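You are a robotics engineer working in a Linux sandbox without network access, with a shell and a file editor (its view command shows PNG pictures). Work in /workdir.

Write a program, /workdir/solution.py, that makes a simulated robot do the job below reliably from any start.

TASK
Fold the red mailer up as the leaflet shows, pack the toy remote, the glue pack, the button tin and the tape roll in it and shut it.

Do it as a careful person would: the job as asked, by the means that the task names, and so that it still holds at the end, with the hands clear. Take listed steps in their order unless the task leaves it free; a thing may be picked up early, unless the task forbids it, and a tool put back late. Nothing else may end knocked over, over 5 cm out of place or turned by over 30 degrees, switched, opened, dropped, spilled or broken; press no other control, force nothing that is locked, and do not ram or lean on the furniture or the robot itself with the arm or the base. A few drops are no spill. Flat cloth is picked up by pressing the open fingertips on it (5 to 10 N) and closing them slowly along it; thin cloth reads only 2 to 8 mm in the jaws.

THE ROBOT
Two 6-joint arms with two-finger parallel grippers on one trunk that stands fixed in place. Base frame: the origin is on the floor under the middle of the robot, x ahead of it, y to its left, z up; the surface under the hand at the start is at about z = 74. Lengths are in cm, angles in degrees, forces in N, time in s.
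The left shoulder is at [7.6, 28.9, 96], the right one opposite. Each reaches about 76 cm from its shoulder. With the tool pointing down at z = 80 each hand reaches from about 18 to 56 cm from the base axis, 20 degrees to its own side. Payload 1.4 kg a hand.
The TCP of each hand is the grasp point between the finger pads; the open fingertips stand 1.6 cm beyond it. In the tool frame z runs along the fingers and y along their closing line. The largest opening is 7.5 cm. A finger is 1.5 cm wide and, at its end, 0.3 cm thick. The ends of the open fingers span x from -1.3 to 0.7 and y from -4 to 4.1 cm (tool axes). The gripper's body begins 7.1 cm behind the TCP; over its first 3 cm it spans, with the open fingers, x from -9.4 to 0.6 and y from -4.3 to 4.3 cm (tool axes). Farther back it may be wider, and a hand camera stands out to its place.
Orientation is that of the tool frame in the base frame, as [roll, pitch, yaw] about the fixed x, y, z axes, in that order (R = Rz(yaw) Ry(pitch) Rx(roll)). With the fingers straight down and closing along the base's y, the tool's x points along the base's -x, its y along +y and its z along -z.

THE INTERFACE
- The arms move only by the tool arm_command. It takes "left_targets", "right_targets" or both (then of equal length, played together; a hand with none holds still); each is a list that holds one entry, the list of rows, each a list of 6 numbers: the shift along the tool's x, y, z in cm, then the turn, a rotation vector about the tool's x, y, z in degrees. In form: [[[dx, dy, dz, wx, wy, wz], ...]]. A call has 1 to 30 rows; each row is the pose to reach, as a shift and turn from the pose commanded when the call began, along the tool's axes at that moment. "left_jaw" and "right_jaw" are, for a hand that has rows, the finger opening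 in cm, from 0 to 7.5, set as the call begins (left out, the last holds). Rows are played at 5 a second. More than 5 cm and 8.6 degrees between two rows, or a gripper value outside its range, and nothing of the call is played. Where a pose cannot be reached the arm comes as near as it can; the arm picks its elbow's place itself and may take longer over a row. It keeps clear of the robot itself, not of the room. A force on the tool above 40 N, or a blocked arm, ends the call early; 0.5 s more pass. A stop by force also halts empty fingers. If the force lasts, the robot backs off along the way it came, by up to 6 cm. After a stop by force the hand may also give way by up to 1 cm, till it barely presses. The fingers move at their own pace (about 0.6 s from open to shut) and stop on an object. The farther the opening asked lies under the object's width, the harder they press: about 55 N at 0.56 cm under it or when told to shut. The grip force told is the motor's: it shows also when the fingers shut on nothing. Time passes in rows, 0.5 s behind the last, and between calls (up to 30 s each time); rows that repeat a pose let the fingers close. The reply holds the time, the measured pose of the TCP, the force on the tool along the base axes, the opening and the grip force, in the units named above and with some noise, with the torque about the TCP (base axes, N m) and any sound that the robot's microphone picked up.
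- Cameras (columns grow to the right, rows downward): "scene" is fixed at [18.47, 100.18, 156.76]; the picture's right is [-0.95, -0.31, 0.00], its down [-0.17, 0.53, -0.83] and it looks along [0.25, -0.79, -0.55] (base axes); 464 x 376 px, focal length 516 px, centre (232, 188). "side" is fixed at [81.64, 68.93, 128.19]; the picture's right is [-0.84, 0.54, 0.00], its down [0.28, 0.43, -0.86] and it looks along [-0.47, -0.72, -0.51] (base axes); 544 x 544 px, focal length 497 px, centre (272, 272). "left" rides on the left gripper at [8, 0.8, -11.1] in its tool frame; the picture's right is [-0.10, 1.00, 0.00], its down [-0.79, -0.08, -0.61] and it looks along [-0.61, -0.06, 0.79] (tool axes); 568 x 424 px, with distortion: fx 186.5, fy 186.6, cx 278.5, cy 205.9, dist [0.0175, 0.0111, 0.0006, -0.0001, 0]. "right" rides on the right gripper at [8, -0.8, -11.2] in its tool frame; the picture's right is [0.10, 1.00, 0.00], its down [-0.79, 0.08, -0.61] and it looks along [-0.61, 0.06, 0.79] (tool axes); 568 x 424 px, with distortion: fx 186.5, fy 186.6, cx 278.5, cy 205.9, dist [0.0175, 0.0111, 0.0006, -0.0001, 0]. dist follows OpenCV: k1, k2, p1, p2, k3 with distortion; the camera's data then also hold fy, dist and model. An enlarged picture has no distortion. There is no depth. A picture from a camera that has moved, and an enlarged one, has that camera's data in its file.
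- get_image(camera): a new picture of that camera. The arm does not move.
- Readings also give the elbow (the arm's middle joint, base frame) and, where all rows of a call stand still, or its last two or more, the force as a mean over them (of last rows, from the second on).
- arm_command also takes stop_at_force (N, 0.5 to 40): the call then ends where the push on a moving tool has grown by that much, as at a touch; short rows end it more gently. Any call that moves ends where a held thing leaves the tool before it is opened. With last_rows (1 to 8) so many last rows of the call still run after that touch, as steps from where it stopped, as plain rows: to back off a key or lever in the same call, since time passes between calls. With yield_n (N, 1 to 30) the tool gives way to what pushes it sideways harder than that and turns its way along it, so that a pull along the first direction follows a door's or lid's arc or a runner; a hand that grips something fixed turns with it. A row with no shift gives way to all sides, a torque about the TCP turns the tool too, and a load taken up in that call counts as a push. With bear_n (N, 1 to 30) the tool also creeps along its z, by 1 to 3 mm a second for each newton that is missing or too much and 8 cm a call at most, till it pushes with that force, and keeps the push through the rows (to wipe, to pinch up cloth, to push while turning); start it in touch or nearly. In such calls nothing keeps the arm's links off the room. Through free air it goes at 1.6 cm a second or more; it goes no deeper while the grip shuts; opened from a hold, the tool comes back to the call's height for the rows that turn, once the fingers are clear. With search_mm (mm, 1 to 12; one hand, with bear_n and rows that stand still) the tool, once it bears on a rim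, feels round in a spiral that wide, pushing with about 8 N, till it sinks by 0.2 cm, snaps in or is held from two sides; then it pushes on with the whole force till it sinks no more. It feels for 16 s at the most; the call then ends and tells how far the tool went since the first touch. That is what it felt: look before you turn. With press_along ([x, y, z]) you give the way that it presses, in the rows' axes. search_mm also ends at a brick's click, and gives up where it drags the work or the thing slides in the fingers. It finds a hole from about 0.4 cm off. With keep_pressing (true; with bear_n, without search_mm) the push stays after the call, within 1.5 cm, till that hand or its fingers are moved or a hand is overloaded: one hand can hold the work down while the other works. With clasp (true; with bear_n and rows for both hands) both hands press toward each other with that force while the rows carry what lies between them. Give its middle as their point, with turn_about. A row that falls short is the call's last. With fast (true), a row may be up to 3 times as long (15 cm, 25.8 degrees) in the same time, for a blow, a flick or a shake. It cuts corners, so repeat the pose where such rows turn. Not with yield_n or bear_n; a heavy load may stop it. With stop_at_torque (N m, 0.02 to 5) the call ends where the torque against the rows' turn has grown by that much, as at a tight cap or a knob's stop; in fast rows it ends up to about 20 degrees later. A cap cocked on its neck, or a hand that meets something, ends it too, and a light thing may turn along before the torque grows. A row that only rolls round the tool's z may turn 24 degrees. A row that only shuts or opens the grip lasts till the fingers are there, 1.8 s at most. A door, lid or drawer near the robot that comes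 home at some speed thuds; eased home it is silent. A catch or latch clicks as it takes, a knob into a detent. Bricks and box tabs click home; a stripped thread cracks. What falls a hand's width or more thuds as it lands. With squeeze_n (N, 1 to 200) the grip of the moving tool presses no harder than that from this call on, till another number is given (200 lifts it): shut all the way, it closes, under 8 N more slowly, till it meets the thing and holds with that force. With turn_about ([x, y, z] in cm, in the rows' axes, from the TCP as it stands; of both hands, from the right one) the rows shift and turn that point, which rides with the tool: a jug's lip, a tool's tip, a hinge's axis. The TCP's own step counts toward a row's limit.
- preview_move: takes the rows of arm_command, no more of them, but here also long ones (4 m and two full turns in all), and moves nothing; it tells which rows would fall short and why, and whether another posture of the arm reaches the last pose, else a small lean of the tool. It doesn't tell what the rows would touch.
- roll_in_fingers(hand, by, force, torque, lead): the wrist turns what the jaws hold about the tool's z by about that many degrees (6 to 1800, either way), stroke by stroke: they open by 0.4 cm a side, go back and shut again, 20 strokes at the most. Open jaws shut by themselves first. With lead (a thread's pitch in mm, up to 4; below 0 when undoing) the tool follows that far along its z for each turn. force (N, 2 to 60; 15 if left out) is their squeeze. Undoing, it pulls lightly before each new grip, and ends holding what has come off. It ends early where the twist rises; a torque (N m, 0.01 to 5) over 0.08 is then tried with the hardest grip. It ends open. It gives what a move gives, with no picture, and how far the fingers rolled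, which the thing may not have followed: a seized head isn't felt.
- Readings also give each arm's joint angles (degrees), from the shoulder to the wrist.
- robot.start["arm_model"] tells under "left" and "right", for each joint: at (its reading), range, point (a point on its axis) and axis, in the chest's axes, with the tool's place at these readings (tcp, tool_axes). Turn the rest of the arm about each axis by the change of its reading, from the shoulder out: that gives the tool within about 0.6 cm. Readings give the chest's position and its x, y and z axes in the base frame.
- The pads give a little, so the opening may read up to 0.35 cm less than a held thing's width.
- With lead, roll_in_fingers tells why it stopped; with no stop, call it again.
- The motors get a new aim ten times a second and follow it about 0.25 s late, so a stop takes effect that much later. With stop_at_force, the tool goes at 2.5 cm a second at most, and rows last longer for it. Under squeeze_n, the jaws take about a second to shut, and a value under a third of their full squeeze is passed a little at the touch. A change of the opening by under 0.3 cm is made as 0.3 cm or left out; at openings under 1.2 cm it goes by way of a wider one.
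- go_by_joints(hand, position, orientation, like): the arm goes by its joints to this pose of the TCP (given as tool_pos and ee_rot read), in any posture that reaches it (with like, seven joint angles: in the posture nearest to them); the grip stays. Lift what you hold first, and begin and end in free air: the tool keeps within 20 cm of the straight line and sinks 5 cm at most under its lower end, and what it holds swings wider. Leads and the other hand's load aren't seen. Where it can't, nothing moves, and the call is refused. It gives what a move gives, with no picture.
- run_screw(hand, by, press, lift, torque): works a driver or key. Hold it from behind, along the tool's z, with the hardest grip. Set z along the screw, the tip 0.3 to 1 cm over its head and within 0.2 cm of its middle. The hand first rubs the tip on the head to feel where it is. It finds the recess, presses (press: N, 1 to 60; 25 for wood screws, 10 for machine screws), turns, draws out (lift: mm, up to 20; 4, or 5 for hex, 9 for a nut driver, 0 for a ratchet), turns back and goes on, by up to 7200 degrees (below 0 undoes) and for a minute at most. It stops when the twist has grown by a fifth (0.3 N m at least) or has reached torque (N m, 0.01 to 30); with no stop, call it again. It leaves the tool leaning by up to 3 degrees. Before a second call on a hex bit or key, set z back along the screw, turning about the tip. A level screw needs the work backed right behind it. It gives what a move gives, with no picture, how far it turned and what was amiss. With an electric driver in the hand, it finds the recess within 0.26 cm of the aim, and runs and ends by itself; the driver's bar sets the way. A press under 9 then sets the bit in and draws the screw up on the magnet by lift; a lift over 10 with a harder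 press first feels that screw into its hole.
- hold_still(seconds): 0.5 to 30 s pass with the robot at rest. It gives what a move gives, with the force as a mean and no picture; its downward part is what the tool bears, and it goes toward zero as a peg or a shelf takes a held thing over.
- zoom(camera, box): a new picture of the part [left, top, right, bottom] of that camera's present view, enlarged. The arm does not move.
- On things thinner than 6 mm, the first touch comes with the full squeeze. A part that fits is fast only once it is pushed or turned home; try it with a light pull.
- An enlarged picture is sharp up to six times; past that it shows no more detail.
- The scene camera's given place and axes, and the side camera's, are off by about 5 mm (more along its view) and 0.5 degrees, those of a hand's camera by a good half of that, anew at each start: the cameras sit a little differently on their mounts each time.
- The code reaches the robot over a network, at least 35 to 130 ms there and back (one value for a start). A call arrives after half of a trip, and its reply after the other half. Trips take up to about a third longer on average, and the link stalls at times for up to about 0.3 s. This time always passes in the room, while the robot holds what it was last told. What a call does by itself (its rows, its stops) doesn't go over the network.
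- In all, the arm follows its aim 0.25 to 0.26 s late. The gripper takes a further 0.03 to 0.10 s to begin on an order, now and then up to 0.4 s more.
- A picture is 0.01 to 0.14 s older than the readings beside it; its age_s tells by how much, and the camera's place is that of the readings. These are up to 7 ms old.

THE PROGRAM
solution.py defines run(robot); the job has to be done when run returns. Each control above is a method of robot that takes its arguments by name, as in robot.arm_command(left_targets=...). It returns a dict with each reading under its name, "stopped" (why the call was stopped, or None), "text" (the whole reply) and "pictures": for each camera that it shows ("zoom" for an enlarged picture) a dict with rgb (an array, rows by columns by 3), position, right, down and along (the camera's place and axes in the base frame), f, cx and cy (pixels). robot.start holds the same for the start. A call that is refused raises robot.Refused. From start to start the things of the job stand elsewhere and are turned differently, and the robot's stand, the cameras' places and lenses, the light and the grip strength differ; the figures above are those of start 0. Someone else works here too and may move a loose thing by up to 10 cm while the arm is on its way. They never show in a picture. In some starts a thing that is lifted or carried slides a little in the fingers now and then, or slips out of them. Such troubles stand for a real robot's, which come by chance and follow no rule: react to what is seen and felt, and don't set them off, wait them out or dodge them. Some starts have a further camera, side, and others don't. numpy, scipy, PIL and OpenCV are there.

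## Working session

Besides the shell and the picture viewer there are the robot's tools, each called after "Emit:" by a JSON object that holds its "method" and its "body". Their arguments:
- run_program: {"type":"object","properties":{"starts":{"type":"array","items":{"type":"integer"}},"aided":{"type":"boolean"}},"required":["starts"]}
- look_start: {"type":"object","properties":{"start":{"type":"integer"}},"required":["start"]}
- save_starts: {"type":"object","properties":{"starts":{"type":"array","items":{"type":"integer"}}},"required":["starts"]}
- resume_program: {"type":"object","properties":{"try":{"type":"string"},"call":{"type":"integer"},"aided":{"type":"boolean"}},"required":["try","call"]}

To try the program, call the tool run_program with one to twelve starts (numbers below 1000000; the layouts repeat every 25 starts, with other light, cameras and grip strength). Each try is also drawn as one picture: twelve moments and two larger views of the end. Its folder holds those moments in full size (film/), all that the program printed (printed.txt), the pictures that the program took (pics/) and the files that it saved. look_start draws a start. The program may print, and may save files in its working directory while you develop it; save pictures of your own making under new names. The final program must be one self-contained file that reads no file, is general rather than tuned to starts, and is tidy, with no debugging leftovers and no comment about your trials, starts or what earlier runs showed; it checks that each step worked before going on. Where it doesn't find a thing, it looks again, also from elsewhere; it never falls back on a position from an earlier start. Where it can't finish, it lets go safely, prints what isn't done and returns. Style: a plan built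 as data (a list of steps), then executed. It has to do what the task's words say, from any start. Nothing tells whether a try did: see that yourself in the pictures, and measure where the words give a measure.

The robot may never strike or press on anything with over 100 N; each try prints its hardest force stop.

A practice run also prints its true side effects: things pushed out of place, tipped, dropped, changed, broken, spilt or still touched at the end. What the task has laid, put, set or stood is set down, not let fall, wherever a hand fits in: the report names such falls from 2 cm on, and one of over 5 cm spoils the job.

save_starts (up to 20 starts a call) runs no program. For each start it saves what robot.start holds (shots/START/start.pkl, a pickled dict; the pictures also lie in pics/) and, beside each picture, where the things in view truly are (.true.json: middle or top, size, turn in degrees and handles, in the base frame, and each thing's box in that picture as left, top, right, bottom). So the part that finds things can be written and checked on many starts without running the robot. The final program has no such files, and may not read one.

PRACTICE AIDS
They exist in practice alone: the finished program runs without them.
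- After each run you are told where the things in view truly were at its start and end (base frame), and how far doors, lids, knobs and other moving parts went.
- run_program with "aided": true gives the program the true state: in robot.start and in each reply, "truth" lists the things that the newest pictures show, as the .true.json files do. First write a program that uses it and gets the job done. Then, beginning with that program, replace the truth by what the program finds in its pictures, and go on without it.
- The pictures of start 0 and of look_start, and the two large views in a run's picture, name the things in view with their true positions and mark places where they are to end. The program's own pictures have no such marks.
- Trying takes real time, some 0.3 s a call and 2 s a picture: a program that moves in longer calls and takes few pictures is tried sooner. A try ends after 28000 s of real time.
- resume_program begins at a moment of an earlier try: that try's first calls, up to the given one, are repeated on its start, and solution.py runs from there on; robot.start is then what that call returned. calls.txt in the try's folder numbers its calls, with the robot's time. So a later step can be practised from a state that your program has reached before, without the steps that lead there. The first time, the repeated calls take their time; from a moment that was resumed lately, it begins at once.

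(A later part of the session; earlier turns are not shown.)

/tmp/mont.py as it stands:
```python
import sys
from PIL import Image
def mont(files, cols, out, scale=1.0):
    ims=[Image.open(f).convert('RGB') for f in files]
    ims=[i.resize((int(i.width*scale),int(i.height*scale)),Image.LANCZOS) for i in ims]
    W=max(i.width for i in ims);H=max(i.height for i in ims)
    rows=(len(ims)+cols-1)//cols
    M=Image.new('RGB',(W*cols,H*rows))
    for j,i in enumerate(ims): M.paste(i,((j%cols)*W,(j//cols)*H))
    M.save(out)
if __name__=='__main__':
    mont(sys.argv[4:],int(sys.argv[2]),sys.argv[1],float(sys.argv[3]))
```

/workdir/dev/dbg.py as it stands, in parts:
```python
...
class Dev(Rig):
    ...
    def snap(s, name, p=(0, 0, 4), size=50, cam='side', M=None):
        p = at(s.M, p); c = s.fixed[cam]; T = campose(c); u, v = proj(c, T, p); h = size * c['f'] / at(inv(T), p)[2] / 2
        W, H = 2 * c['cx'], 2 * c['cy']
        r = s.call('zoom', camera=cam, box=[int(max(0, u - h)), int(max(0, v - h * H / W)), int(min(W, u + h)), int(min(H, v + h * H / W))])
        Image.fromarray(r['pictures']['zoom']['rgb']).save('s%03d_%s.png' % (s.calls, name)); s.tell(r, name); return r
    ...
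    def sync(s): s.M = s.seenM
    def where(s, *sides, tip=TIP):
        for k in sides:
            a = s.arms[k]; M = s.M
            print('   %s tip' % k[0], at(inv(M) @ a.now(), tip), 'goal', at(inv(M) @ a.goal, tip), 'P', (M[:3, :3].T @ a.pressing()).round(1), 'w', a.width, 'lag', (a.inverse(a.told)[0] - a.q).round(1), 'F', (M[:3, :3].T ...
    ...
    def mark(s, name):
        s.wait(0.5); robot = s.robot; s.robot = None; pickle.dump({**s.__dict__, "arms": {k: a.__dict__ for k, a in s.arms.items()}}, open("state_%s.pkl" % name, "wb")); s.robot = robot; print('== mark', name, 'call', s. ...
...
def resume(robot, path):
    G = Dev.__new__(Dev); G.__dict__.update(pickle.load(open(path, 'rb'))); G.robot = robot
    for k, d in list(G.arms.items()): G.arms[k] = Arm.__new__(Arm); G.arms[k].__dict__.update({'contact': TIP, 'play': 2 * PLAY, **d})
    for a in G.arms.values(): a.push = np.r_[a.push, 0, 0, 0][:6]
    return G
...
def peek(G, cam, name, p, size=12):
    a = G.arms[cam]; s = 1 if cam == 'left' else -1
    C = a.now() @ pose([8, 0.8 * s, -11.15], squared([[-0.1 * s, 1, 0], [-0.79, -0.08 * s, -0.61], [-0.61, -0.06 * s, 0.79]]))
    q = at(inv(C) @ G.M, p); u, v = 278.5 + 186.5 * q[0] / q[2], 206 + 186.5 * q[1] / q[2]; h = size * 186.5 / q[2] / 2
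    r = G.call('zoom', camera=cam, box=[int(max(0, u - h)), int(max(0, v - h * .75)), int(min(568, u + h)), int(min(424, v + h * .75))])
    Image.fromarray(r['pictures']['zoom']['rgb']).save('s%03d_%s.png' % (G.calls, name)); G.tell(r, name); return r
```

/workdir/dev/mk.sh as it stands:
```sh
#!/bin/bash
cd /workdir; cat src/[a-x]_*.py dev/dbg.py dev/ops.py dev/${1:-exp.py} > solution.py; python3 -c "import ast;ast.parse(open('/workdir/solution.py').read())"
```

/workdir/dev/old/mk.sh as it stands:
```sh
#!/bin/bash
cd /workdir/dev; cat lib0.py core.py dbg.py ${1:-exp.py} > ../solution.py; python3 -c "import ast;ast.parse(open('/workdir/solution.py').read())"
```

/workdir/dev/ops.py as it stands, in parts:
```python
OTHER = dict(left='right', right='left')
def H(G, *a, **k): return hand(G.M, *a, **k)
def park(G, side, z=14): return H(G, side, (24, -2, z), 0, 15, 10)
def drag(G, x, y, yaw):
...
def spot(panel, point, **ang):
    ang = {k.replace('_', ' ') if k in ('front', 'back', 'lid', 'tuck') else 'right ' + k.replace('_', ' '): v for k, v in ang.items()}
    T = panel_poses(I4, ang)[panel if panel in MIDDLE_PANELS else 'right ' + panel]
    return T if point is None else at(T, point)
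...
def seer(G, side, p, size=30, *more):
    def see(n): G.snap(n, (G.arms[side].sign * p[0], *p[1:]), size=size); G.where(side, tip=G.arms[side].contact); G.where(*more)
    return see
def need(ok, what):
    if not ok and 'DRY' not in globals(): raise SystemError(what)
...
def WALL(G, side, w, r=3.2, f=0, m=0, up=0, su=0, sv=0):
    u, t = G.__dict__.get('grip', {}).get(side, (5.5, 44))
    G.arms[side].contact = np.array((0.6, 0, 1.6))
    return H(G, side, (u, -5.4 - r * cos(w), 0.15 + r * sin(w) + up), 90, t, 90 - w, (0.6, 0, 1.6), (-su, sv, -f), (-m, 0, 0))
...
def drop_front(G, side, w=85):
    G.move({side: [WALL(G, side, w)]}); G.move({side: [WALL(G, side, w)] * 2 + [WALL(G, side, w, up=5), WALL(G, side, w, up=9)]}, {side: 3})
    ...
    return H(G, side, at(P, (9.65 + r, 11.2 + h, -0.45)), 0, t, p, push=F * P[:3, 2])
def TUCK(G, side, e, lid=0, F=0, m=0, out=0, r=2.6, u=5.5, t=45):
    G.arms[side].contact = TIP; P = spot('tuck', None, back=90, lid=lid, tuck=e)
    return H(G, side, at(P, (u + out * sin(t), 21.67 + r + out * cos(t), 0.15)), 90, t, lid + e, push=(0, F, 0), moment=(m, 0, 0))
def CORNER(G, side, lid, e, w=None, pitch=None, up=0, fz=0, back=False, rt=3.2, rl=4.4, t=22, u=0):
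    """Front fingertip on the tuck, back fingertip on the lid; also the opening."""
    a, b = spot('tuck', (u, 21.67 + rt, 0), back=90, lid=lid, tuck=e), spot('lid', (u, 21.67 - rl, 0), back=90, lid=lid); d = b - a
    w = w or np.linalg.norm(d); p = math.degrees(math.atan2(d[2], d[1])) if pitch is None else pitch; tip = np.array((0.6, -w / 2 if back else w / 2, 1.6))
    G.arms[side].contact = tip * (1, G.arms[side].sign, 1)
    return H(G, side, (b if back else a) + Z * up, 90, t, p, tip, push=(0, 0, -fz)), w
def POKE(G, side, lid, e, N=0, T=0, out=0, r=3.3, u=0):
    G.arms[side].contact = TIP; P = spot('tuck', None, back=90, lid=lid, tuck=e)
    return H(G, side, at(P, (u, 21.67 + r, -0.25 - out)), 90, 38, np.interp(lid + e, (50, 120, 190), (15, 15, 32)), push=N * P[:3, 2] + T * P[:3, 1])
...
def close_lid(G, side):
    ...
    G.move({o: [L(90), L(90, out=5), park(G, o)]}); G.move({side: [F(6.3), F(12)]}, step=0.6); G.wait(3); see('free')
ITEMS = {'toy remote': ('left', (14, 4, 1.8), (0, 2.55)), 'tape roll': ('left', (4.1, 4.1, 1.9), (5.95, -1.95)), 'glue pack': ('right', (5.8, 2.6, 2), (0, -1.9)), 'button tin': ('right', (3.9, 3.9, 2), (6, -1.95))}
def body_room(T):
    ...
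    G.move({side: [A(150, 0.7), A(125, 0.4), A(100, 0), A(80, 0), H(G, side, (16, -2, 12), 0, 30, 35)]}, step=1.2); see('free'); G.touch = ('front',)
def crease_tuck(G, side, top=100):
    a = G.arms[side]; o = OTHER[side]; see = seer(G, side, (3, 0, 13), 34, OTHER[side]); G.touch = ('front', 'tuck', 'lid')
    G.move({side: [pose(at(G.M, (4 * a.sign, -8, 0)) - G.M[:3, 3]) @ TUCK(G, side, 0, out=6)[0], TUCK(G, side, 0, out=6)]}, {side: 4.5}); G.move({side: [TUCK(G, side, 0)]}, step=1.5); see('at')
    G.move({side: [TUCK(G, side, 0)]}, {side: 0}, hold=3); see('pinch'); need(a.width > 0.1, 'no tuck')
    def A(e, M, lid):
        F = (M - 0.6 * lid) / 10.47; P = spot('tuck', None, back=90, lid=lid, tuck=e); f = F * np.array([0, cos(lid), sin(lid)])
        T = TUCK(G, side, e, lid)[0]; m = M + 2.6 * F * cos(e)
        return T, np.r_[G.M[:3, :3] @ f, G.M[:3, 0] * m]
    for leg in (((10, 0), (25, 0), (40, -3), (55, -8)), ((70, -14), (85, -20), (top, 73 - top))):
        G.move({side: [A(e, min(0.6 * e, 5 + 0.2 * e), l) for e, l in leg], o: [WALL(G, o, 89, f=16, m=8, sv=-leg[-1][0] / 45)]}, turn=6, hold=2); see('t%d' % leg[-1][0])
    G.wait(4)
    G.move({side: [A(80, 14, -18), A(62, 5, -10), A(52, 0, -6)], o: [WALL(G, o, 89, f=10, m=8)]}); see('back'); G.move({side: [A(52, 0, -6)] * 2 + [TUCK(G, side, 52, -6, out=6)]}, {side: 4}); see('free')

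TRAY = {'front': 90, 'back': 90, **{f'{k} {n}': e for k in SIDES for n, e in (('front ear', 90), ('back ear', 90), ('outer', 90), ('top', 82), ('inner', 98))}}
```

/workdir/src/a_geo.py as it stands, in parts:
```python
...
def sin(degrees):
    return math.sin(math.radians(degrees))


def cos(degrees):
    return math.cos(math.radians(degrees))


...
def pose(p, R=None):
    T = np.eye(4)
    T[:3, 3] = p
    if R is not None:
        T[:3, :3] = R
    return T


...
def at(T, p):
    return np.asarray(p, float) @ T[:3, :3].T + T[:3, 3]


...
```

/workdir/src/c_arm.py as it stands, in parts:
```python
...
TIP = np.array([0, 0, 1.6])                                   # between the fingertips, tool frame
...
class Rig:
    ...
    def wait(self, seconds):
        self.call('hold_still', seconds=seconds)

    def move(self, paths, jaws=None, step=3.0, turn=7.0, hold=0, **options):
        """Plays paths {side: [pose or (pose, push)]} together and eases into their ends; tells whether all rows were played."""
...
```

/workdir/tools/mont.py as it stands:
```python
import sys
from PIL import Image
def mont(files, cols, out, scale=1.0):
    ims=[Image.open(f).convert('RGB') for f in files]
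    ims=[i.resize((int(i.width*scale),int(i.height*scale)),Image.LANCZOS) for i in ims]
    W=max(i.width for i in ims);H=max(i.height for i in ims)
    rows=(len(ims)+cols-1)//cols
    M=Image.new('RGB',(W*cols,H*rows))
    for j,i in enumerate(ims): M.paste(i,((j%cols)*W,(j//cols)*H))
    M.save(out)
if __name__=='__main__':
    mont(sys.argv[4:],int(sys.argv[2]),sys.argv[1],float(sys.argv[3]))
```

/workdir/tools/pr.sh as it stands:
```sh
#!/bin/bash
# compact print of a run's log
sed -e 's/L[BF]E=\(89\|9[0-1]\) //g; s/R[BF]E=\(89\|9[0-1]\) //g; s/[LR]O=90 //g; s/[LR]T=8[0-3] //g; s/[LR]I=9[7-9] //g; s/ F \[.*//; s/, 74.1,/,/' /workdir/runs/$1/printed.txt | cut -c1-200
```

```bash
cd /workdir; python3 - <<'E'
s=open('dev/ops.py').read()
a=s.index("def crease_tuck("); b=s.index("TRAY = {")
s=s[:a]+'''def crease_tuck(G, side, top=130):
    a = G.arms[side]; o = OTHER[side]; see = seer(G, side, (3, 4, 12), 34, OTHER[side]); G.touch = ('front', 'tuck', 'lid')
    G.move({side: [pose(at(G.M, (4 * a.sign, -8, 0)) - G.M[:3, 3]) @ TUCK(G, side, 0, out=6)[0], TUCK(G, side, 0, out=6)]}, {side: 4.5}); G.move({side: [TUCK(G, side, 0)]}, step=1.5); see('at')
    G.move({side: [TUCK(G, side, 0)]}, {side: 0}, hold=3); see('pinch'); need(a.width > 0.1, 'no tuck')
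    soft = lambda e: math.copysign(min(0.36 * abs(e), 9 + 0.085 * abs(e)), e)
    def A(e, lid, M, L):
        F = (M - L) / 10.47; f = F * np.array([0, cos(lid), sin(lid)])
        return TUCK(G, side, e, lid)[0], np.r_[G.M[:3, :3] @ f, G.M[:3, 0] * (M + 2.6 * F * cos(e))]
    for leg in (((10, 0), (25, 0), (40, -3), (55, -8)), ((70, -14), (85, -20), (100, -29)), ((115, -42), (top, 75 - top))):
        G.move({side: [A(e, l, soft(e), soft(l)) for e, l in leg], o: [WALL(G, o, 89, f=14, m=8, sv=-1.5)]}, turn=6, hold=2); see('t%d' % leg[-1][0])
    G.wait(6)
    G.move({side: [A(100, -35, 9, -5), A(75, -15, 0, 3), A(72, 3, 0, 8)], o: [WALL(G, o, 89, f=10, m=8)]}); see('back'); G.move({side: [A(73, -6, 0, 0)]})
    G.move({side: [A(73, -6, 0, 0)] * 2 + [TUCK(G, side, 73, -6, out=6)]}, {side: 4}); see('free')
'''+s[b:]
s=s.replace("out=0, r=2.6, u=5.5, t=45)","out=0, r=2.6, u=2.5, t=42)")
a=s.index("def POKE("); b=s.index("ITEMS = {")
s=s[:a]+'''def close_lid(G, side, e0=76):
    o = OTHER[side]; a = G.arms[side]; see = seer(G, side, (0, 0, 8), 30); C = lambda *x, **k: CORNER(G, side, *x, **k)[0]; G.shape = None
    G.move({side: [C(-5, e0, 7, 20, up=5), C(-5, e0, 7, 20, up=1.5)]}, {side: 7})
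    G.move({side: [C(-5, e0, 7, 20), C(10, e0 + 5, 7, 10, fz=1), C(25, e0 + 8, 7, 0, fz=1), C(40, e0 + 10, 7, -5, fz=1.5), C(50, e0 + 10, 7, -3, fz=1.5)]}, step=1, hold=1); see('down')
    for e in (76, 88, 99, 109, 119):
        T, w = CORNER(G, side, 50, e, fz=1.5); G.move({side: [T]}, {side: w}, hold=1)
        if e in (76, 99, 119): see('e%d' % e)
    G.move({side: [C(58, e, fz=1.5), C(65, e, fz=1.5), C(71, e, fz=2)]}, step=0.6, hold=2); see('in')
    for x in (w + 0.6, w + 1.3, w + 2.2): G.move({side: [C(72, e, x, 25, fz=3, back=True)]}, {side: x}, hold=1)
    see('open')
    G.move({side: [C(78, e, x, 20, fz=4, back=True), C(90, e, x, 15, fz=5, back=True)]}, step=0.6, hold=2); see('shut')
    G.move({side: [C(90, e, x, 15, fz=15, back=True)]}, hold=2); see('pressed')
    G.move({side: [C(90, e, x, 15, back=True), C(90, e, x, 15, up=6, back=True)]}, step=0.6); G.wait(3); see('free')
'''+s[b:]
s=s.replace("rt=3.2, rl=4.4, t=22","rt=3.3, rl=3.3, t=26")
open('dev/ops.py','w').write(s)
E
cat > dev/exp.py <<'E'
def run(robot):
    G = resume(robot, '/workdir/runs/059_start9/state_wings.pkl'); G.M = G.seenM
    crease_tuck(G, 'right'); G.shape.update(tuck=73, lid=-5); G.sync()
    G.move({'right': [H(G, 'right', (14, 0, 22), 90, 30, 20)]}); drop_front(G, 'left', 89); G.move({'left': [park(G, 'left')]}); G.snap('ready'); G.sync(); G.mark('ready')
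    close_lid(G, 'right'); G.mark('shut'); G.move({'right': [park(G, 'right', 20)]}); G.wait(10); G.snap('end', size=30); peek(G, 'right', 'end', (0, 0, 6), 30)
E
bash dev/mk.sh; GAP=3 BOX=0.4 python3 dev/dry.py 9 | grep -E "IK|ARMS|Error|BODY|TABLE|BOX|mark|grip" | grep -v floor | head -30
```

```text
  BOX call 295 right body right wing 0.3 tip [ 2.5  8.  16. ]
  BOX call 297 right body right wing 0.0 tip [ 2.5  9.9 14.5]
  BOX call 297 right wrist right wing 0.2 tip [ 2.5 11.5 12.6]
  BOX call 300 right body right wing 0.0 tip [ 2.5 10.3 14.1]
== mark ready call 310
== mark shut call 335
```

```bash
cd /workdir; sed -i 's/out=0, r=2.6, u=2.5, t=42)/out=0, r=2.6, u=2.5, t=30)/' dev/ops.py; bash dev/mk.sh; GAP=3 BOX=0.9 python3 dev/dry.py 9 | grep -E "IK|ARMS|Error|BODY|TABLE|BOX|mark|grip" | grep -v "left top\|left inner" | head -30
```

```text
== mark ready call 310
== mark shut call 335
```

Emit:
{"method": "resume_program", "body": {"try": "059_start9", "call": 287, "aided": true}}

```text
start 9: the program ran to its end; ended at 595 s after 52 calls; force stops 0; side effects: none; picture: runs/062_start9/film.png
truly, at the start (base frame, cm): red mailer middle [42.2, 4.6, 74.1], turned -92.0 degrees; toy remote middle [46.3, 36.3, 75.7], turned -5.0 degrees; red mailer inside top [42.6, 4.6, 74.3], turned -92.0 degrees; glue pack middle [49.2, -38.2, 75.8], turned -130.0 degrees; button tin middle [39.8, -32.4, 75.8], turned -122.0 degrees; tape roll middle [33.4, 37.8, 75.7], turned 83.0 degrees; red mailer right front ear middle [33.6, -8.0, 74.1], turned to -0.0 degrees (shut 90.0, open 0.0); red mailer right wall top middle [41.7, -12.4, 74.1], turned to 0.0 degrees (shut 90.0, open 0.0); red mailer right outer wall middle [41.8, -9.2, 74.1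], turned to -0.0 degrees (shut 90.0, open 0.0); red mailer right inner wall middle [41.5, -15.6, 74.1], turned to 0.0 degrees (shut 90.0, open 0.0); red mailer left front ear middle [34.5, 17.7, 74.1], turned to -0.0 degrees (shut 90.0, open 0.0); red mailer front wall middle [34.0, 4.9, 74.1], turned to -0.0 degrees (shut 90.0, open 0.0); red mailer right back ear middle [50.0, -8.6, 74.1], turned to 0.0 degrees (shut 90.0, open 0.0); red mailer left outer wall middle [42.7, 18.3, 74.1], turned to -0.0 degrees (shut 90.0, open 0.0); red mailer left wall top middle [42.8, 21.6, 74.1], turned to 0.0 degrees (shut 90.0, open 0.0); red mailer left inner wall middle [42.9, 24.7, 74.1], turned to 0.0 degrees (shut 90.0, open 0.0)
truly, at the end (base frame, cm): red mailer middle [40.5, -7.6, 74.1], turned -106.0 degrees; toy remote middle [42.7, -8.2, 75.2], turned -103.0 degrees; red mailer inside top [40.9, -7.7, 74.3], turned -106.0 degrees; glue pack middle [37.5, -7.4, 75.3], turned -104.0 degrees; button tin middle [36.7, -13.7, 75.3], turned -135.0 degrees; tape roll middle [39.4, -0.6, 75.2], turned 56.0 degrees; red mailer right lid wing middle [40.9, -17.4, 85.1], turned to 99.8 degrees (shut 90.0, open 0.0); red mailer tuck flap middle [42.9, -8.3, 91.7], turned to 54.7 degrees (shut 90.0, open 0.0); red mailer right wall top middle [37.7, -17.7, 80.0], turned to 80.7 degrees (shut 90.0, open 0.0); red mailer lid middle [45.4, -9.0, 85.2], turned to 4.6 degrees (shut 90.0, open 0.0); red mailer right back ear middle [40.6, -18.5, 76.9], turned to 89.5 degrees (shut 90.0, open 0.0); red mailer right inner wall middle [37.8, -17.3, 77.2], turned to 98.5 degrees (shut 90.0, open 0.0); red mailer right outer wall middle [37.6, -18.0, 77.1], turned to 89.6 degrees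 (shut 90.0, open 0.0); goods board middle [42.3, 36.8, 74.4], turned -97.0 degrees; red mailer back wall middle [45.7, -9.1, 77.1], turned to 89.5 degrees (shut 90.0, open 0.0); goods board middle [44.1, -35.0, 74.4], turned -122.0 degrees
truly, parts that move: red mailer right front ear turns from 90 (shut) to 0 (open) degrees: -0 at the start, -0 to 89.5 on the way, 89.5 at the end; red mailer right wall top turns from 90 (shut) to 0 (open) degrees: 0 at the start, 0 to 80.7 on the way, 80.7 at the end; red mailer right outer wall turns from 90 (shut) to 0 (open) degrees: -0 at the start, -0 to 89.6 on the way, 89.6 at the end; red mailer right inner wall turns from 90 (shut) to 0 (open) degrees: 0 at the start, 0 to 98.5 on the way, 98.5 at the end; red mailer left front ear turns from 90 (shut) to 0 (open) degrees: -0 at the start, -0 to -0 on the way, -0 at the end; red mailer front wall turns from 90 (shut) to 0 (open) degrees: -0 at the start, -0 to 91.1 on the way, 89.8 at the end; red mailer right back ear turns from 90 (shut) to 0 (open) degrees: 0 at the start, 0 to 89.5 on the way, 89.5 at the end; red mailer left outer wall turns from 90 (shut) to 0 (open) degrees: -0 at the start, -0 to 89.6 on the way, 89.6 at the end
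81 RW=100 (39.4, 2.7, 74.1, -81.0, 0)
== mark ready call 310
  [313 down] front=90 back=91 lid=5 tuck=68 LT=82 LI=98 LW=102 RT=81 RI=98 RW=100 (37.4, 2.2, 74.1, -81.0, 0)
   r tip [-0.02 -4.33 10.07] goal [ 0.   -5.02 10.41] P [ 0.  -0.7 -0.4] w 7.02 lag [ 0.5 -1.7  1.4  0.   0.4  0.7] F [-3.2  7.5  0.1]
  [315 e76] front=90 back=91 lid=3 tuck=67 LT=82 LW=102 RBE=90 RT=81 RI=98 RW=100 (35.1, 1.8, 74.1, -82.0, 0)
   r tip [ 0.14 -4.97 10.41] goal [-0.   -5.38 10.86] P [ 0.1 -0.5  0.3] w 5.4 lag [ 0.5 -1.6  1.   0.   0.4  0.5] F [-2.1  7.3  0.4]
  [318 e99] front=90 back=91 lid=5 tuck=70 LT=82 LW=102 RBE=90 RT=81 RI=98 RW=100 (34.6, 1.8, 74.1, -83.0, 0)
   r tip [ 0.14 -4.41  9.91] goal [ 0.   -4.45  9.93] P [-0.5  0.1 -1.2] w 4.61 lag [ 0.4 -1.2  1.3 -0.9  0.5  0.6] F [-3.1  6.2  1.7]
  [321 e119] front=90 back=91 lid=8 tuck=77 LT=82 LI=98 LW=102 RBE=90 RT=81 RI=98 RW=100 (34.6, 1.7, 74.2, -83.0, 0)
   r tip [ 0.33 -3.43  9.48] goal [ 0.   -3.4   9.47] P [-0.8  0.2 -1.7] w 4.54 lag [ 0.5 -0.7  1.1 -0.7  0.1 -0.2] F [-3.7  5.3  1. ]
  [323 in] front=90 back=91 lid=20 tuck=93 LT=82 LI=98 LW=102 RBE=90 RT=81 RI=98 RW=100 (34.5, 1.7, 74.1, -82.0, 0)
   r tip [ 0.27 -2.16  8.59] goal [-0.   -4.07  6.08] P [ -4.9   4.6 -11.4] w 4.54 lag [ 0.4  3.1  1.7  2.1 -3.7  3.3] F [ 0.3 -2.3 12.3]
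  [327 open] front=90 back=91 lid=22 tuck=94 LT=82 LI=98 LW=102 RT=81 RI=98 RW=100 (34.6, 1.9, 74.1, -83.0, 0)
   r tip [-0.24 -0.89  9.12] goal [ 0.   -1.37  8.31] P [-1.   1.3 -5.8] w 5.87 lag [ 0.4  0.3  1.6  2.3 -0.5  0.8] F [-1.7  3.3  4.1]
  [329 shut] front=90 back=90 lid=22 tuck=94 LT=82 LI=98 LW=102 RT=81 RI=98 RW=100 (34.6, 1.9, 74.6, -82.0, 5)
   r tip [0.07 0.39 9.28] goal [-0.   -1.77  6.1 ] P [ -4.8   4.5 -16. ] w 5.87 lag [-0.1  4.9  1.8  4.1 -4.7  1.4] F [ 3.3 -6.2 15.9]
  [331 pressed] front=90 back=90 lid=27 tuck=91 LT=82 LI=98 LW=102 RT=81 RI=98 RW=100 (34.7, 1.9, 74.9, -82.0, 8)
   r tip [0.13 0.29 8.81] goal [-0.   -1.77  6.1 ] P [ -3.9   3.5 -23.8] w 5.9 lag [-0.2  7.   4.5 10.3 -5.5  3. ] F [ 1.3 -2.9 22.2]
  [334 free] front=90 back=91 lid=9 tuck=68 LT=82 LI=98 LW=102 RT=81 RI=98 RW=100 (33.7, 1.6, 74.1, -79.0, 0)
   r tip [ 0.11 -1.4  12.43] goal [ 0.   -1.77 12.1 ] P [-0.5  0.1 -0.4] w 5.83 lag [-0.1 -1.3 -0.5  0.4 -0.7 -0.4] F [-1.3  0.5 -2.6]
== mark shut call 335
  [338 end] back=90 lid=5 tuck=55 RBE=90 RO=90 RT=81 RI=98 RW=100 (40.5, -7.6, 74.1, -106.0, 0)
  [339 end] back=90 lid=5 tuck=55 RBE=90 RO=90 RT=81 RI=98 RW=100 (40.5, -7.6, 74.1, -106.0, 0)
```

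```bash
cd /workdir; tools/pr.sh 062_start9 | grep -v "^   l tip" | head -17; python3 tools/mont.py /tmp/m.png 4 0.58 runs/062_start9/s29[468]*.png runs/062_start9/s30*.png runs/062_start9/s313*.png runs/062_start9/s315*.png
```

```text
  [290 at] front=90 back=89 lid=-2 LW=102 RW=100 (38.9, 2.1, 74.2, -83.0, 0)
   r tip [ 2.65  5.34 18.81] goal [ 2.5   5.4  19.02] P [ 0.4 -0.3  1.4] w 4.54 lag [ 0.5  0.4 -0.2 -0.3  0.9  0.5]
  [292 pinch] front=90 back=89 tuck=1 LW=102 RW=100 (38.9, 2.1, 74.2, -83.0, 0)
   r tip [ 2.65  5.22 18.77] goal [ 2.5   5.4  19.02] P [ 0.2 -0.1  1.2] w 0.22 lag [ 0.5  1.5 -1.6  0.8  0.8 -0.4]
  [294 t55] front=89 back=88 lid=-1 tuck=49 LW=102 RW=100 (39.2, 2.3, 74.2, -81.0, 0)
   r tip [ 2.52  4.42 17.81] goal [ 2.5   4.96 18.09] P [0.1 3.4 0.6] w 0.22 lag [ 0.5 -0.9  0.5 -4.4  3.3 -1.9]
  [296 t100] front=89 back=83 lid=-15 tuck=94 LW=102 RW=100 (39.2, 2.3, 74.2, -81.0, 0)
   r tip [ 2.61  8.   15.91] goal [ 2.5   8.02 15.95] P [1.5 0.  0.3] w 0.22 lag [-0.4  1.4 -0.  -0.6  2.9 -1.3]
  [298 t130] front=89 back=83 lid=-32 tuck=116 LW=102 RW=100 (39.6, 2.6, -80.0, 0)
   r tip [ 2.06 11.32 14.16] goal [ 2.5  11.47 12.63] P [-0.9  6.6 -4.3] w 0.25 lag [-0.8  2.8 -1.1  3.7  1.2 -0.5]
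  [301 back] front=91 back=91 lid=-2 tuck=73 LW=102 RW=100 (39.4, 2.4, 74.4, -82.0, 3)
   r tip [ 2.44  2.51 17.03] goal [ 2.5   2.34 17.08] P [ 1.9 -4.7  1.7] w 0.22 lag [ 0.9  1.1  1.  -1.4  1.1 -0.9]
  [304 free] front=90 back=91 lid=-9 tuck=68 LW=102 RW=100 (39.4, 2.4, 74.3, -82.0, 1)
   r tip [ 5.43 -0.58 19.6 ] goal [ 5.5  -0.68 19.41] P [ 0.5 -1.   0.7] w 4.0 lag [ 0.5 -0.7  0.9  0.4  0.9  0.6]
  [309 ready] lid=-10 tuck=68 LW=102 RW=100 (39.4, 2.7, -81.0, 0)
== mark ready call 310
  [313 down] front=90 back=91 lid=5 tuck=68 LW=102 RW=100 (37.4, 2.2, -81.0, 0)
```

View /tmp/m.png

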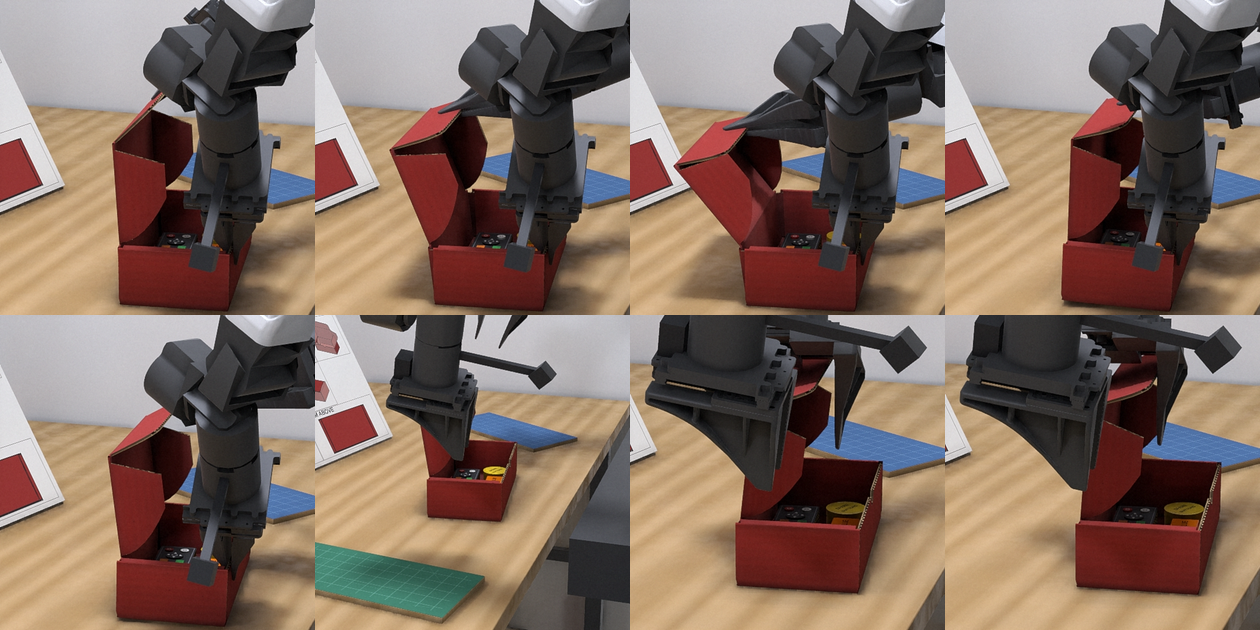

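```bash
cd /workdir; python3 - <<'E'
s=open('dev/ops.py').read()
a=s.index("def close_lid("); b=s.index("    G.move({side: [C(58, e, fz=1.5)")
s=s[:a]+'''def close_lid(G, side, l0=-10, e0=68):
    o = OTHER[side]; a = G.arms[side]; see = seer(G, side, (0, 0, 10), 30); C = lambda *x, **k: CORNER(G, side, *x, **k)[0]; G.shape = None
    G.move({side: [C(l0, e0, 6, 22, up=4), C(l0, e0, 6, 22, up=1.2)]}, {side: 6})
    G.move({side: [C(l0, e0, 6, 22), C(l0 + 4, 86, 6, 18, fz=1.5), C(5, 98, 6, 12, fz=2.5)]}, step=0.7, hold=1); see('on')
    G.move({side: [C(25, 98, 6, 4, fz=2.5), C(42, 95, 6, -2, fz=2.5)]}, step=0.8, hold=1); see('down')
    for e in (92, 102, 111, 120):
        T, w = CORNER(G, side, 44, e, fz=1.5); G.move({side: [T]}, {side: w}, hold=1)
        if e in (92, 120): see('e%d' % e)
'''+s[b:]
s=s.replace("(115, -42), (top, 75 - top))","(112, -37), (top, 77 - top))").replace("def crease_tuck(G, side, top=130)","def crease_tuck(G, side, top=122)")
open('dev/ops.py','w').write(s)
E
cat > dev/exp.py <<'E'
def run(robot):
    G = resume(robot, '/workdir/runs/062_start9/state_ready.pkl'); G.M = G.seenM
    close_lid(G, 'right'); G.mark('shut'); G.move({'right': [H(G, 'right', (0, -4, 22), 90, 26, 15), park(G, 'right', 20)]}); G.wait(10); G.snap('end', size=30); peek(G, 'right', 'end', (0, 0, 6), 30)
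E
bash dev/mk.sh; GAP=3 BOX=0.4 python3 dev/dry.py 9 | grep -E "IK|ARMS|Error|BODY|TABLE|BOX|mark|grip" | grep -v floor | head -30
```

```text
== mark shut call 335
```

Emit:
{"method": "resume_program", "body": {"try": "062_start9", "call": 310, "aided": true}}

```text
start 9: the program ran to its end; ended at 596 s after 30 calls; force stops 0; side effects: none; picture: runs/063_start9/film.png
truly, at the start (base frame, cm): red mailer middle [42.2, 4.6, 74.1], turned -92.0 degrees; toy remote middle [46.3, 36.3, 75.7], turned -5.0 degrees; red mailer inside top [42.6, 4.6, 74.3], turned -92.0 degrees; glue pack middle [49.2, -38.2, 75.8], turned -130.0 degrees; button tin middle [39.8, -32.4, 75.8], turned -122.0 degrees; tape roll middle [33.4, 37.8, 75.7], turned 83.0 degrees; red mailer right front ear middle [33.6, -8.0, 74.1], turned to -0.0 degrees (shut 90.0, open 0.0); red mailer right wall top middle [41.7, -12.4, 74.1], turned to 0.0 degrees (shut 90.0, open 0.0); red mailer right outer wall middle [41.8, -9.2, 74.1], turned to -0.0 degrees (shut 90.0, open 0.0); red mailer right inner wall middle [41.5, -15.6, 74.1], turned to 0.0 degrees (shut 90.0, open 0.0); red mailer left front ear middle [34.5, 17.7, 74.1], turned to -0.0 degrees (shut 90.0, open 0.0); red mailer front wall middle [34.0, 4.9, 74.1], turned to -0.0 degrees (shut 90.0, open 0.0); red mailer right back ear middle [50.0, -8.6, 74.1], turned to 0.0 degrees (shut 90.0, open 0.0); red mailer left outer wall middle [42.7, 18.3, 74.1], turned to -0.0 degrees (shut 90.0, open 0.0); red mailer left wall top middle [42.8, 21.6, 74.1], turned to 0.0 degrees (shut 90.0, open 0.0); red mailer left inner wall middle [42.9, 24.7, 74.1], turned to 0.0 degrees (shut 90.0, open 0.0)
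truly, at the end (base frame, cm): red mailer middle [35.5, 1.7, 74.1], turned -81.0 degrees; toy remote middle [37.4, 1.9, 75.2], turned -80.0 degrees; red mailer inside top [35.9, 1.8, 74.3], turned -81.0 degrees; glue pack middle [32.5, 0.9, 75.3], turned -81.0 degrees; button tin middle [34.0, -5.4, 75.3], turned -111.0 degrees; tape roll middle [32.0, 7.7, 75.2], turned 77.0 degrees; red mailer left lid wing middle [35.6, 11.1, 84.2], turned to 101.6 degrees (shut 90.0, open 0.0); red mailer left wall top middle [33.8, 12.1, 80.0], turned to 81.8 degrees (shut 90.0, open 0.0); red mailer right lid wing middle [38.5, -7.3, 84.2], turned to 100.0 degrees (shut 90.0, open 0.0); red mailer left outer wall middle [33.8, 12.4, 77.1], turned to 89.6 degrees (shut 90.0, open 0.0); red mailer left back ear middle [36.8, 12.6, 76.9], turned to 89.5 degrees (shut 90.0, open 0.0); red mailer left inner wall middle [33.9, 11.7, 77.2], turned to 97.5 degrees (shut 90.0, open 0.0); red mailer left front ear middle [30.8, 11.6, 76.9], turned to 89.5 degrees (shut 90.0, open 0.0); goods board middle [42.3, 36.8, 74.4], turned -97.0 degrees; red mailer right wall top middle [37.1, -8.7, 80.0], turned to 80.7 degrees (shut 90.0, open 0.0); red mailer right outer wall middle [37.2, -9.0, 77.1], turned to 89.6 degrees (shut 90.0, open 0.0)
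truly, parts that move: red mailer right front ear turns from 90 (shut) to 0 (open) degrees: -0 at the start, -0 to 89.5 on the way, 89.5 at the end; red mailer right wall top turns from 90 (shut) to 0 (open) degrees: 0 at the start, 0 to 80.7 on the way, 80.7 at the end; red mailer right outer wall turns from 90 (shut) to 0 (open) degrees: -0 at the start, -0 to 89.6 on the way, 89.6 at the end; red mailer right inner wall turns from 90 (shut) to 0 (open) degrees: 0 at the start, 0 to 98.5 on the way, 98.5 at the end; red mailer left front ear turns from 90 (shut) to 0 (open) degrees: -0 at the start, -0 to 89.5 on the way, 89.5 at the end; red mailer front wall turns from 90 (shut) to 0 (open) degrees: -0 at the start, -0 to 91.1 on the way, 89.8 at the end; red mailer right back ear turns from 90 (shut) to 0 (open) degrees: 0 at the start, 0 to 89.5 on the way, 89.5 at the end; red mailer left outer wall turns from 90 (shut) to 0 (open) degrees: -0 at the start, -0 to 89.6 on the way, 89.6 at the end
 RT=81 RI=98 RW=100 (39.4, 2.7, 74.1, -81.0, 0)
   r tip [-0.14  1.81 16.11] goal [ 0.    1.24 15.78] P [ 0.  -0.5 -2.5] w 6.01 lag [-0.2  2.1 -0.2  2.3 -0.6  0.8] F [ 2.1 -4.1  1.8]
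  [315 down] front=90 back=91 lid=23 tuck=100 LT=82 LI=98 LW=102 RT=81 RI=98 RW=100 (39.5, 2.7, 74.1, -81.0, 0)
   r tip [-0.21 -3.68 12.08] goal [-0.   -3.97 11.42] P [-0.1 -0.  -2.5] w 6.05 lag [ 0.2  2.6  1.6  0.7 -0.2  0.5] F [-0.8  0.7  6.3]
  [317 e92] front=90 back=91 lid=16 tuck=116 LT=82 LI=98 LW=102 RT=81 RI=98 RW=100 (38.7, 2.8, 74.1, -81.0, 0)
   r tip [-0.42 -2.5  11.96] goal [-0.   -4.27 11.21] P [-0.1 -1.6 -2.5] w 5.0 lag [ 0.7 -0.8  1.9  1.6  0.4  1.4] F [-1.9  7.3  3. ]
  [321 e120] front=90 back=91 lid=26 tuck=116 LT=82 LI=98 LW=102 RO=90 RT=81 RI=98 RW=100 (38.6, 2.7, 74.1, -81.0, 0)
   r tip [-0.32 -2.92 10.7 ] goal [ 0.   -2.93 10.35] P [ 0.3  0.3 -2. ] w 4.97 lag [ 0.3 -0.5  1.   0.1  1.4 -0. ] F [-2.7  5.4  2.5]
  [323 in] front=90 back=91 lid=54 tuck=116 LT=82 LW=102 RFE=90 RT=81 RI=98 RW=100 (39.1, 2.9, 74.1, -81.0, 0)
   r tip [-0.39 -3.83  6.56] goal [ 0.   -4.02  6.09] P [-0.2  0.7 -3.2] w 4.97 lag [0.2 1.9 1.2 1.3 0.4 0.1] F [-0.1 -1.5  6.7]
  [327 open] front=90 back=91 lid=41 tuck=95 LT=82 LW=102 RFE=90 RT=81 RI=98 RW=100 (39.2, 3.1, 74.1, -82.0, 0)
   r tip [-0.72  0.52 10.57] goal [-0.   -1.37  8.31] P [-0.4 -1.  -5.6] w 5.87 lag [ 0.6  0.8  1.9  5.  -1.3  2.3] F [-1.   4.1  5.4]
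  [329 shut] front=90 back=90 lid=39 tuck=106 LT=82 LI=98 LW=102 RT=81 RI=98 RW=100 (39.2, 3.3, 74.1, -83.0, 0)
   r tip [-0.67  1.86  9.97] goal [-0.   -1.77  6.1 ] P [ -3.    0.5 -12.4] w 5.87 lag [-0.1  4.5  1.7  8.  -5.4  3.1] F [ 3.5 -4.7 10.8]
  [331 pressed] front=90 back=90 lid=40 tuck=107 LT=82 LI=98 LW=102 RT=81 RI=98 RW=100 (39.2, 3.3, 74.1, -83.0, 0)
   r tip [-0.76  2.06  9.84] goal [-0.   -1.77  6.1 ] P [ -2.3  -0.2 -19.6] w 5.94 lag [-0.1  6.5  4.7 14.5 -6.2  4.8] F [ 2.3 -2.8 18.3]
  !! call 332 stopped in row 12 (right hand): the held thing left the tool; the commanded pose is now the measured one
  [335 free] front=90 back=90 lid=23 tuck=69 LT=82 LI=98 LW=102 RT=81 RI=98 RW=100 (35.4, 1.7, 74.1, -81.0, 0)
   r tip [ 0.2  -1.41 12.27] goal [ 0.   -1.77 12.1 ] P [ 0.1 -0.8  1.1] w 5.72 lag [ 0.1 -1.4 -0.8  0.6 -0.5  0.2] F [-1.  -0.5 -3. ]
== mark shut call 336
  [339 end] LO=90 LT=82 LI=98 LW=102 RBE=90 RO=90 RT=81 RI=98 RW=100 (35.5, 1.7, 74.1, -81.0, 0)
  [340 end] LFE=90 LBE=90 LO=90 LT=82 LI=98 LW=102 RO=90 RT=81 RW=100 (35.5, 1.7, 74.1, -81.0, 0)
```

```bash
cd /workdir; tools/pr.sh 063_start9 | head -2; python3 tools/mont.py /tmp/m.png 3 0.75 runs/063_start9/s31*.png runs/063_start9/s32[137]*.png
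```

```text
  [313 on] front=90 back=91 lid=1 tuck=95 LW=102 RW=100 (39.4, 2.7, -81.0, 0)
   r tip [-0.14  1.81 16.11] goal [ 0.    1.24 15.78] P [ 0.  -0.5 -2.5] w 6.01 lag [-0.2  2.1 -0.2  2.3 -0.6  0.8]
```

View /tmp/m.png

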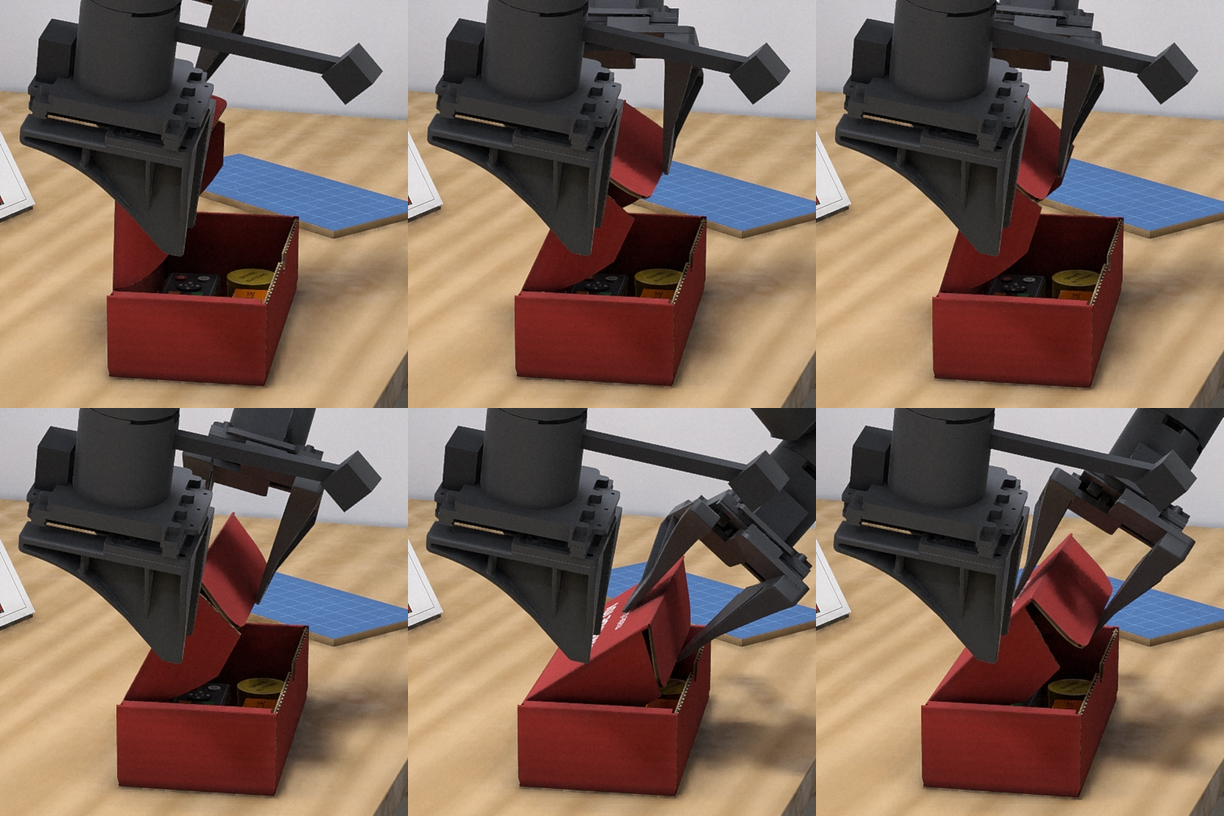

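```bash
cd /workdir; python3 - <<'E'
s=open('dev/ops.py').read()
a=s.index("def close_lid("); b=s.index("ITEMS = {")
s=s[:a]+'''def CAGE(G, side, lid, e, p, over=1.0, fz=0, out=0, w=None, u=1.5, t=24):
    """The front finger's face on the tuck's edge, the back fingertip on the lid; also the opening."""
    along, across = np.array([0, sin(p), -cos(p)]), np.array([0, cos(p), sin(p)]); a = spot('tuck', (u, 26.75, 0), back=90, lid=lid, tuck=e) + over * along
    P = spot('lid', None, back=90, lid=lid); w = w or (at(P, (0, 15, 0)) - a) @ P[:3, 2] / (across @ P[:3, 2]); G.arms[side].contact = TIP
    return H(G, side, a - out * along, 90, t, p, (0.6, w / 2, 1.6), push=(0, 0, -fz)), w
def PRESS(G, side, lid, N=0, out=0, r=7.5, u=6):
    G.arms[side].contact = TIP; P = spot('lid', None, back=90, lid=lid)
    return H(G, side, at(P, (u, 11.2 + r, -0.25)) + out * Z, 0, 38, 5, push=(0, 0, -N))
def close_lid(G, side, l0=-10, e0=68):
    o = OTHER[side]; a = G.arms[side]; see = seer(G, side, (0, 0, 8), 26); C = lambda *x, **k: CORNER(G, side, *x, u=1.5, t=24, **k)[0]; G.shape = None
    G.move({side: [C(l0, e0, 5.4, 22, up=4), C(l0, e0, 5.4, 22, up=1.2)]}, {side: 5.4})
    G.move({side: [C(l0, e0, 5.4, 22), C(l0 + 4, 86, 5.4, 18, fz=1.5), C(3, 98, 5.4, 12, fz=2.5), C(13, 102, 5.4, 8, fz=2, rt=4.5), CAGE(G, side, 21, 108, 5, 0.8, 2, w=5.4)[0]]}, step=0.7, hold=1); see('caged')
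    for l, e, p in ((32, 110, 12), (42, 112, 19), (50, 113, 24), (58, 114, 26), (66, 114, 26)):
        T, w = CAGE(G, side, l, e, p, fz=1 + l / 25); print('   w', w); G.move({side: [T]}, {side: w}, step=0.7, hold=1)
        if l > 40: see('c%d' % l)
    L = lambda *x, **k: PRESS(G, o, *x, **k)
    G.move({o: [H(G, o, (16, -2, 14), 0, 30, 5), L(66, out=4), L(66, out=1)]}, {o: 0}); G.move({o: [L(66), L(68, 4)]}, step=0.6, hold=1); see('both'); G.where(o)
    G.move({side: [CAGE(G, side, 66, 108, 26, out=x, w=w)[0] for x in (1, 2.5, 6)], o: [L(69, 4), L(72, 4), L(76, 4)]}, step=0.7); see('off')
    G.move({o: [L(90, 5)]}, step=0.5, hold=2); see('shut'); G.where(o)
    F = lambda z, f=0: H(G, side, (3, -4, z), 90, 38, 15, push=(0, 0, -f))
    G.move({side: [F(11), F(7.5)]}, {side: 0}); G.move({side: [F(6.3), F(6.3, 5)]}, step=0.5, hold=2); see('p5')
    G.move({side: [F(6.3, 15)]}, hold=2); see('p15')
    G.move({o: [L(90), L(90, out=5), park(G, o)]}); G.move({side: [F(6.3), F(12)]}, step=0.6); G.wait(3); see('free')
'''+s[b:]
s=s.replace("def park(G, side, z=14): return H(G, side, (24, -2, z), 0, 15, 10)","def park(G, side, z=14): return H(G, side, (24, -2, z), 0, 15, 10)")
open('dev/ops.py','w').write(s)
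E
cat > dev/exp.py <<'E'
def run(robot):
    G = resume(robot, '/workdir/runs/062_start9/state_ready.pkl'); G.M = G.seenM; G.move({'left': [park(G, 'left', 24)]})
    close_lid(G, 'right'); G.mark('shut'); G.move({'right': [H(G, 'right', (0, -4, 22), 90, 26, 15), park(G, 'right', 20)]}); G.wait(10); G.snap('end', size=30); peek(G, 'right', 'end', (0, 0, 6), 30)
E
bash dev/mk.sh; GAP=3 BOX=0.4 python3 dev/dry.py 9 | grep -E "IK|ARMS|Error|BODY|TABLE|BOX|mark|grip|^   w" | grep -v floor | head -30
```

```text
   w 5.658192435277518
   w 5.76533201188073
   w 5.922541981134832
   w 6.3460323888591095
   w 7.172702681062231
  ARMS call 324 gap 2.9 row 9 hands
== mark shut call 340
```

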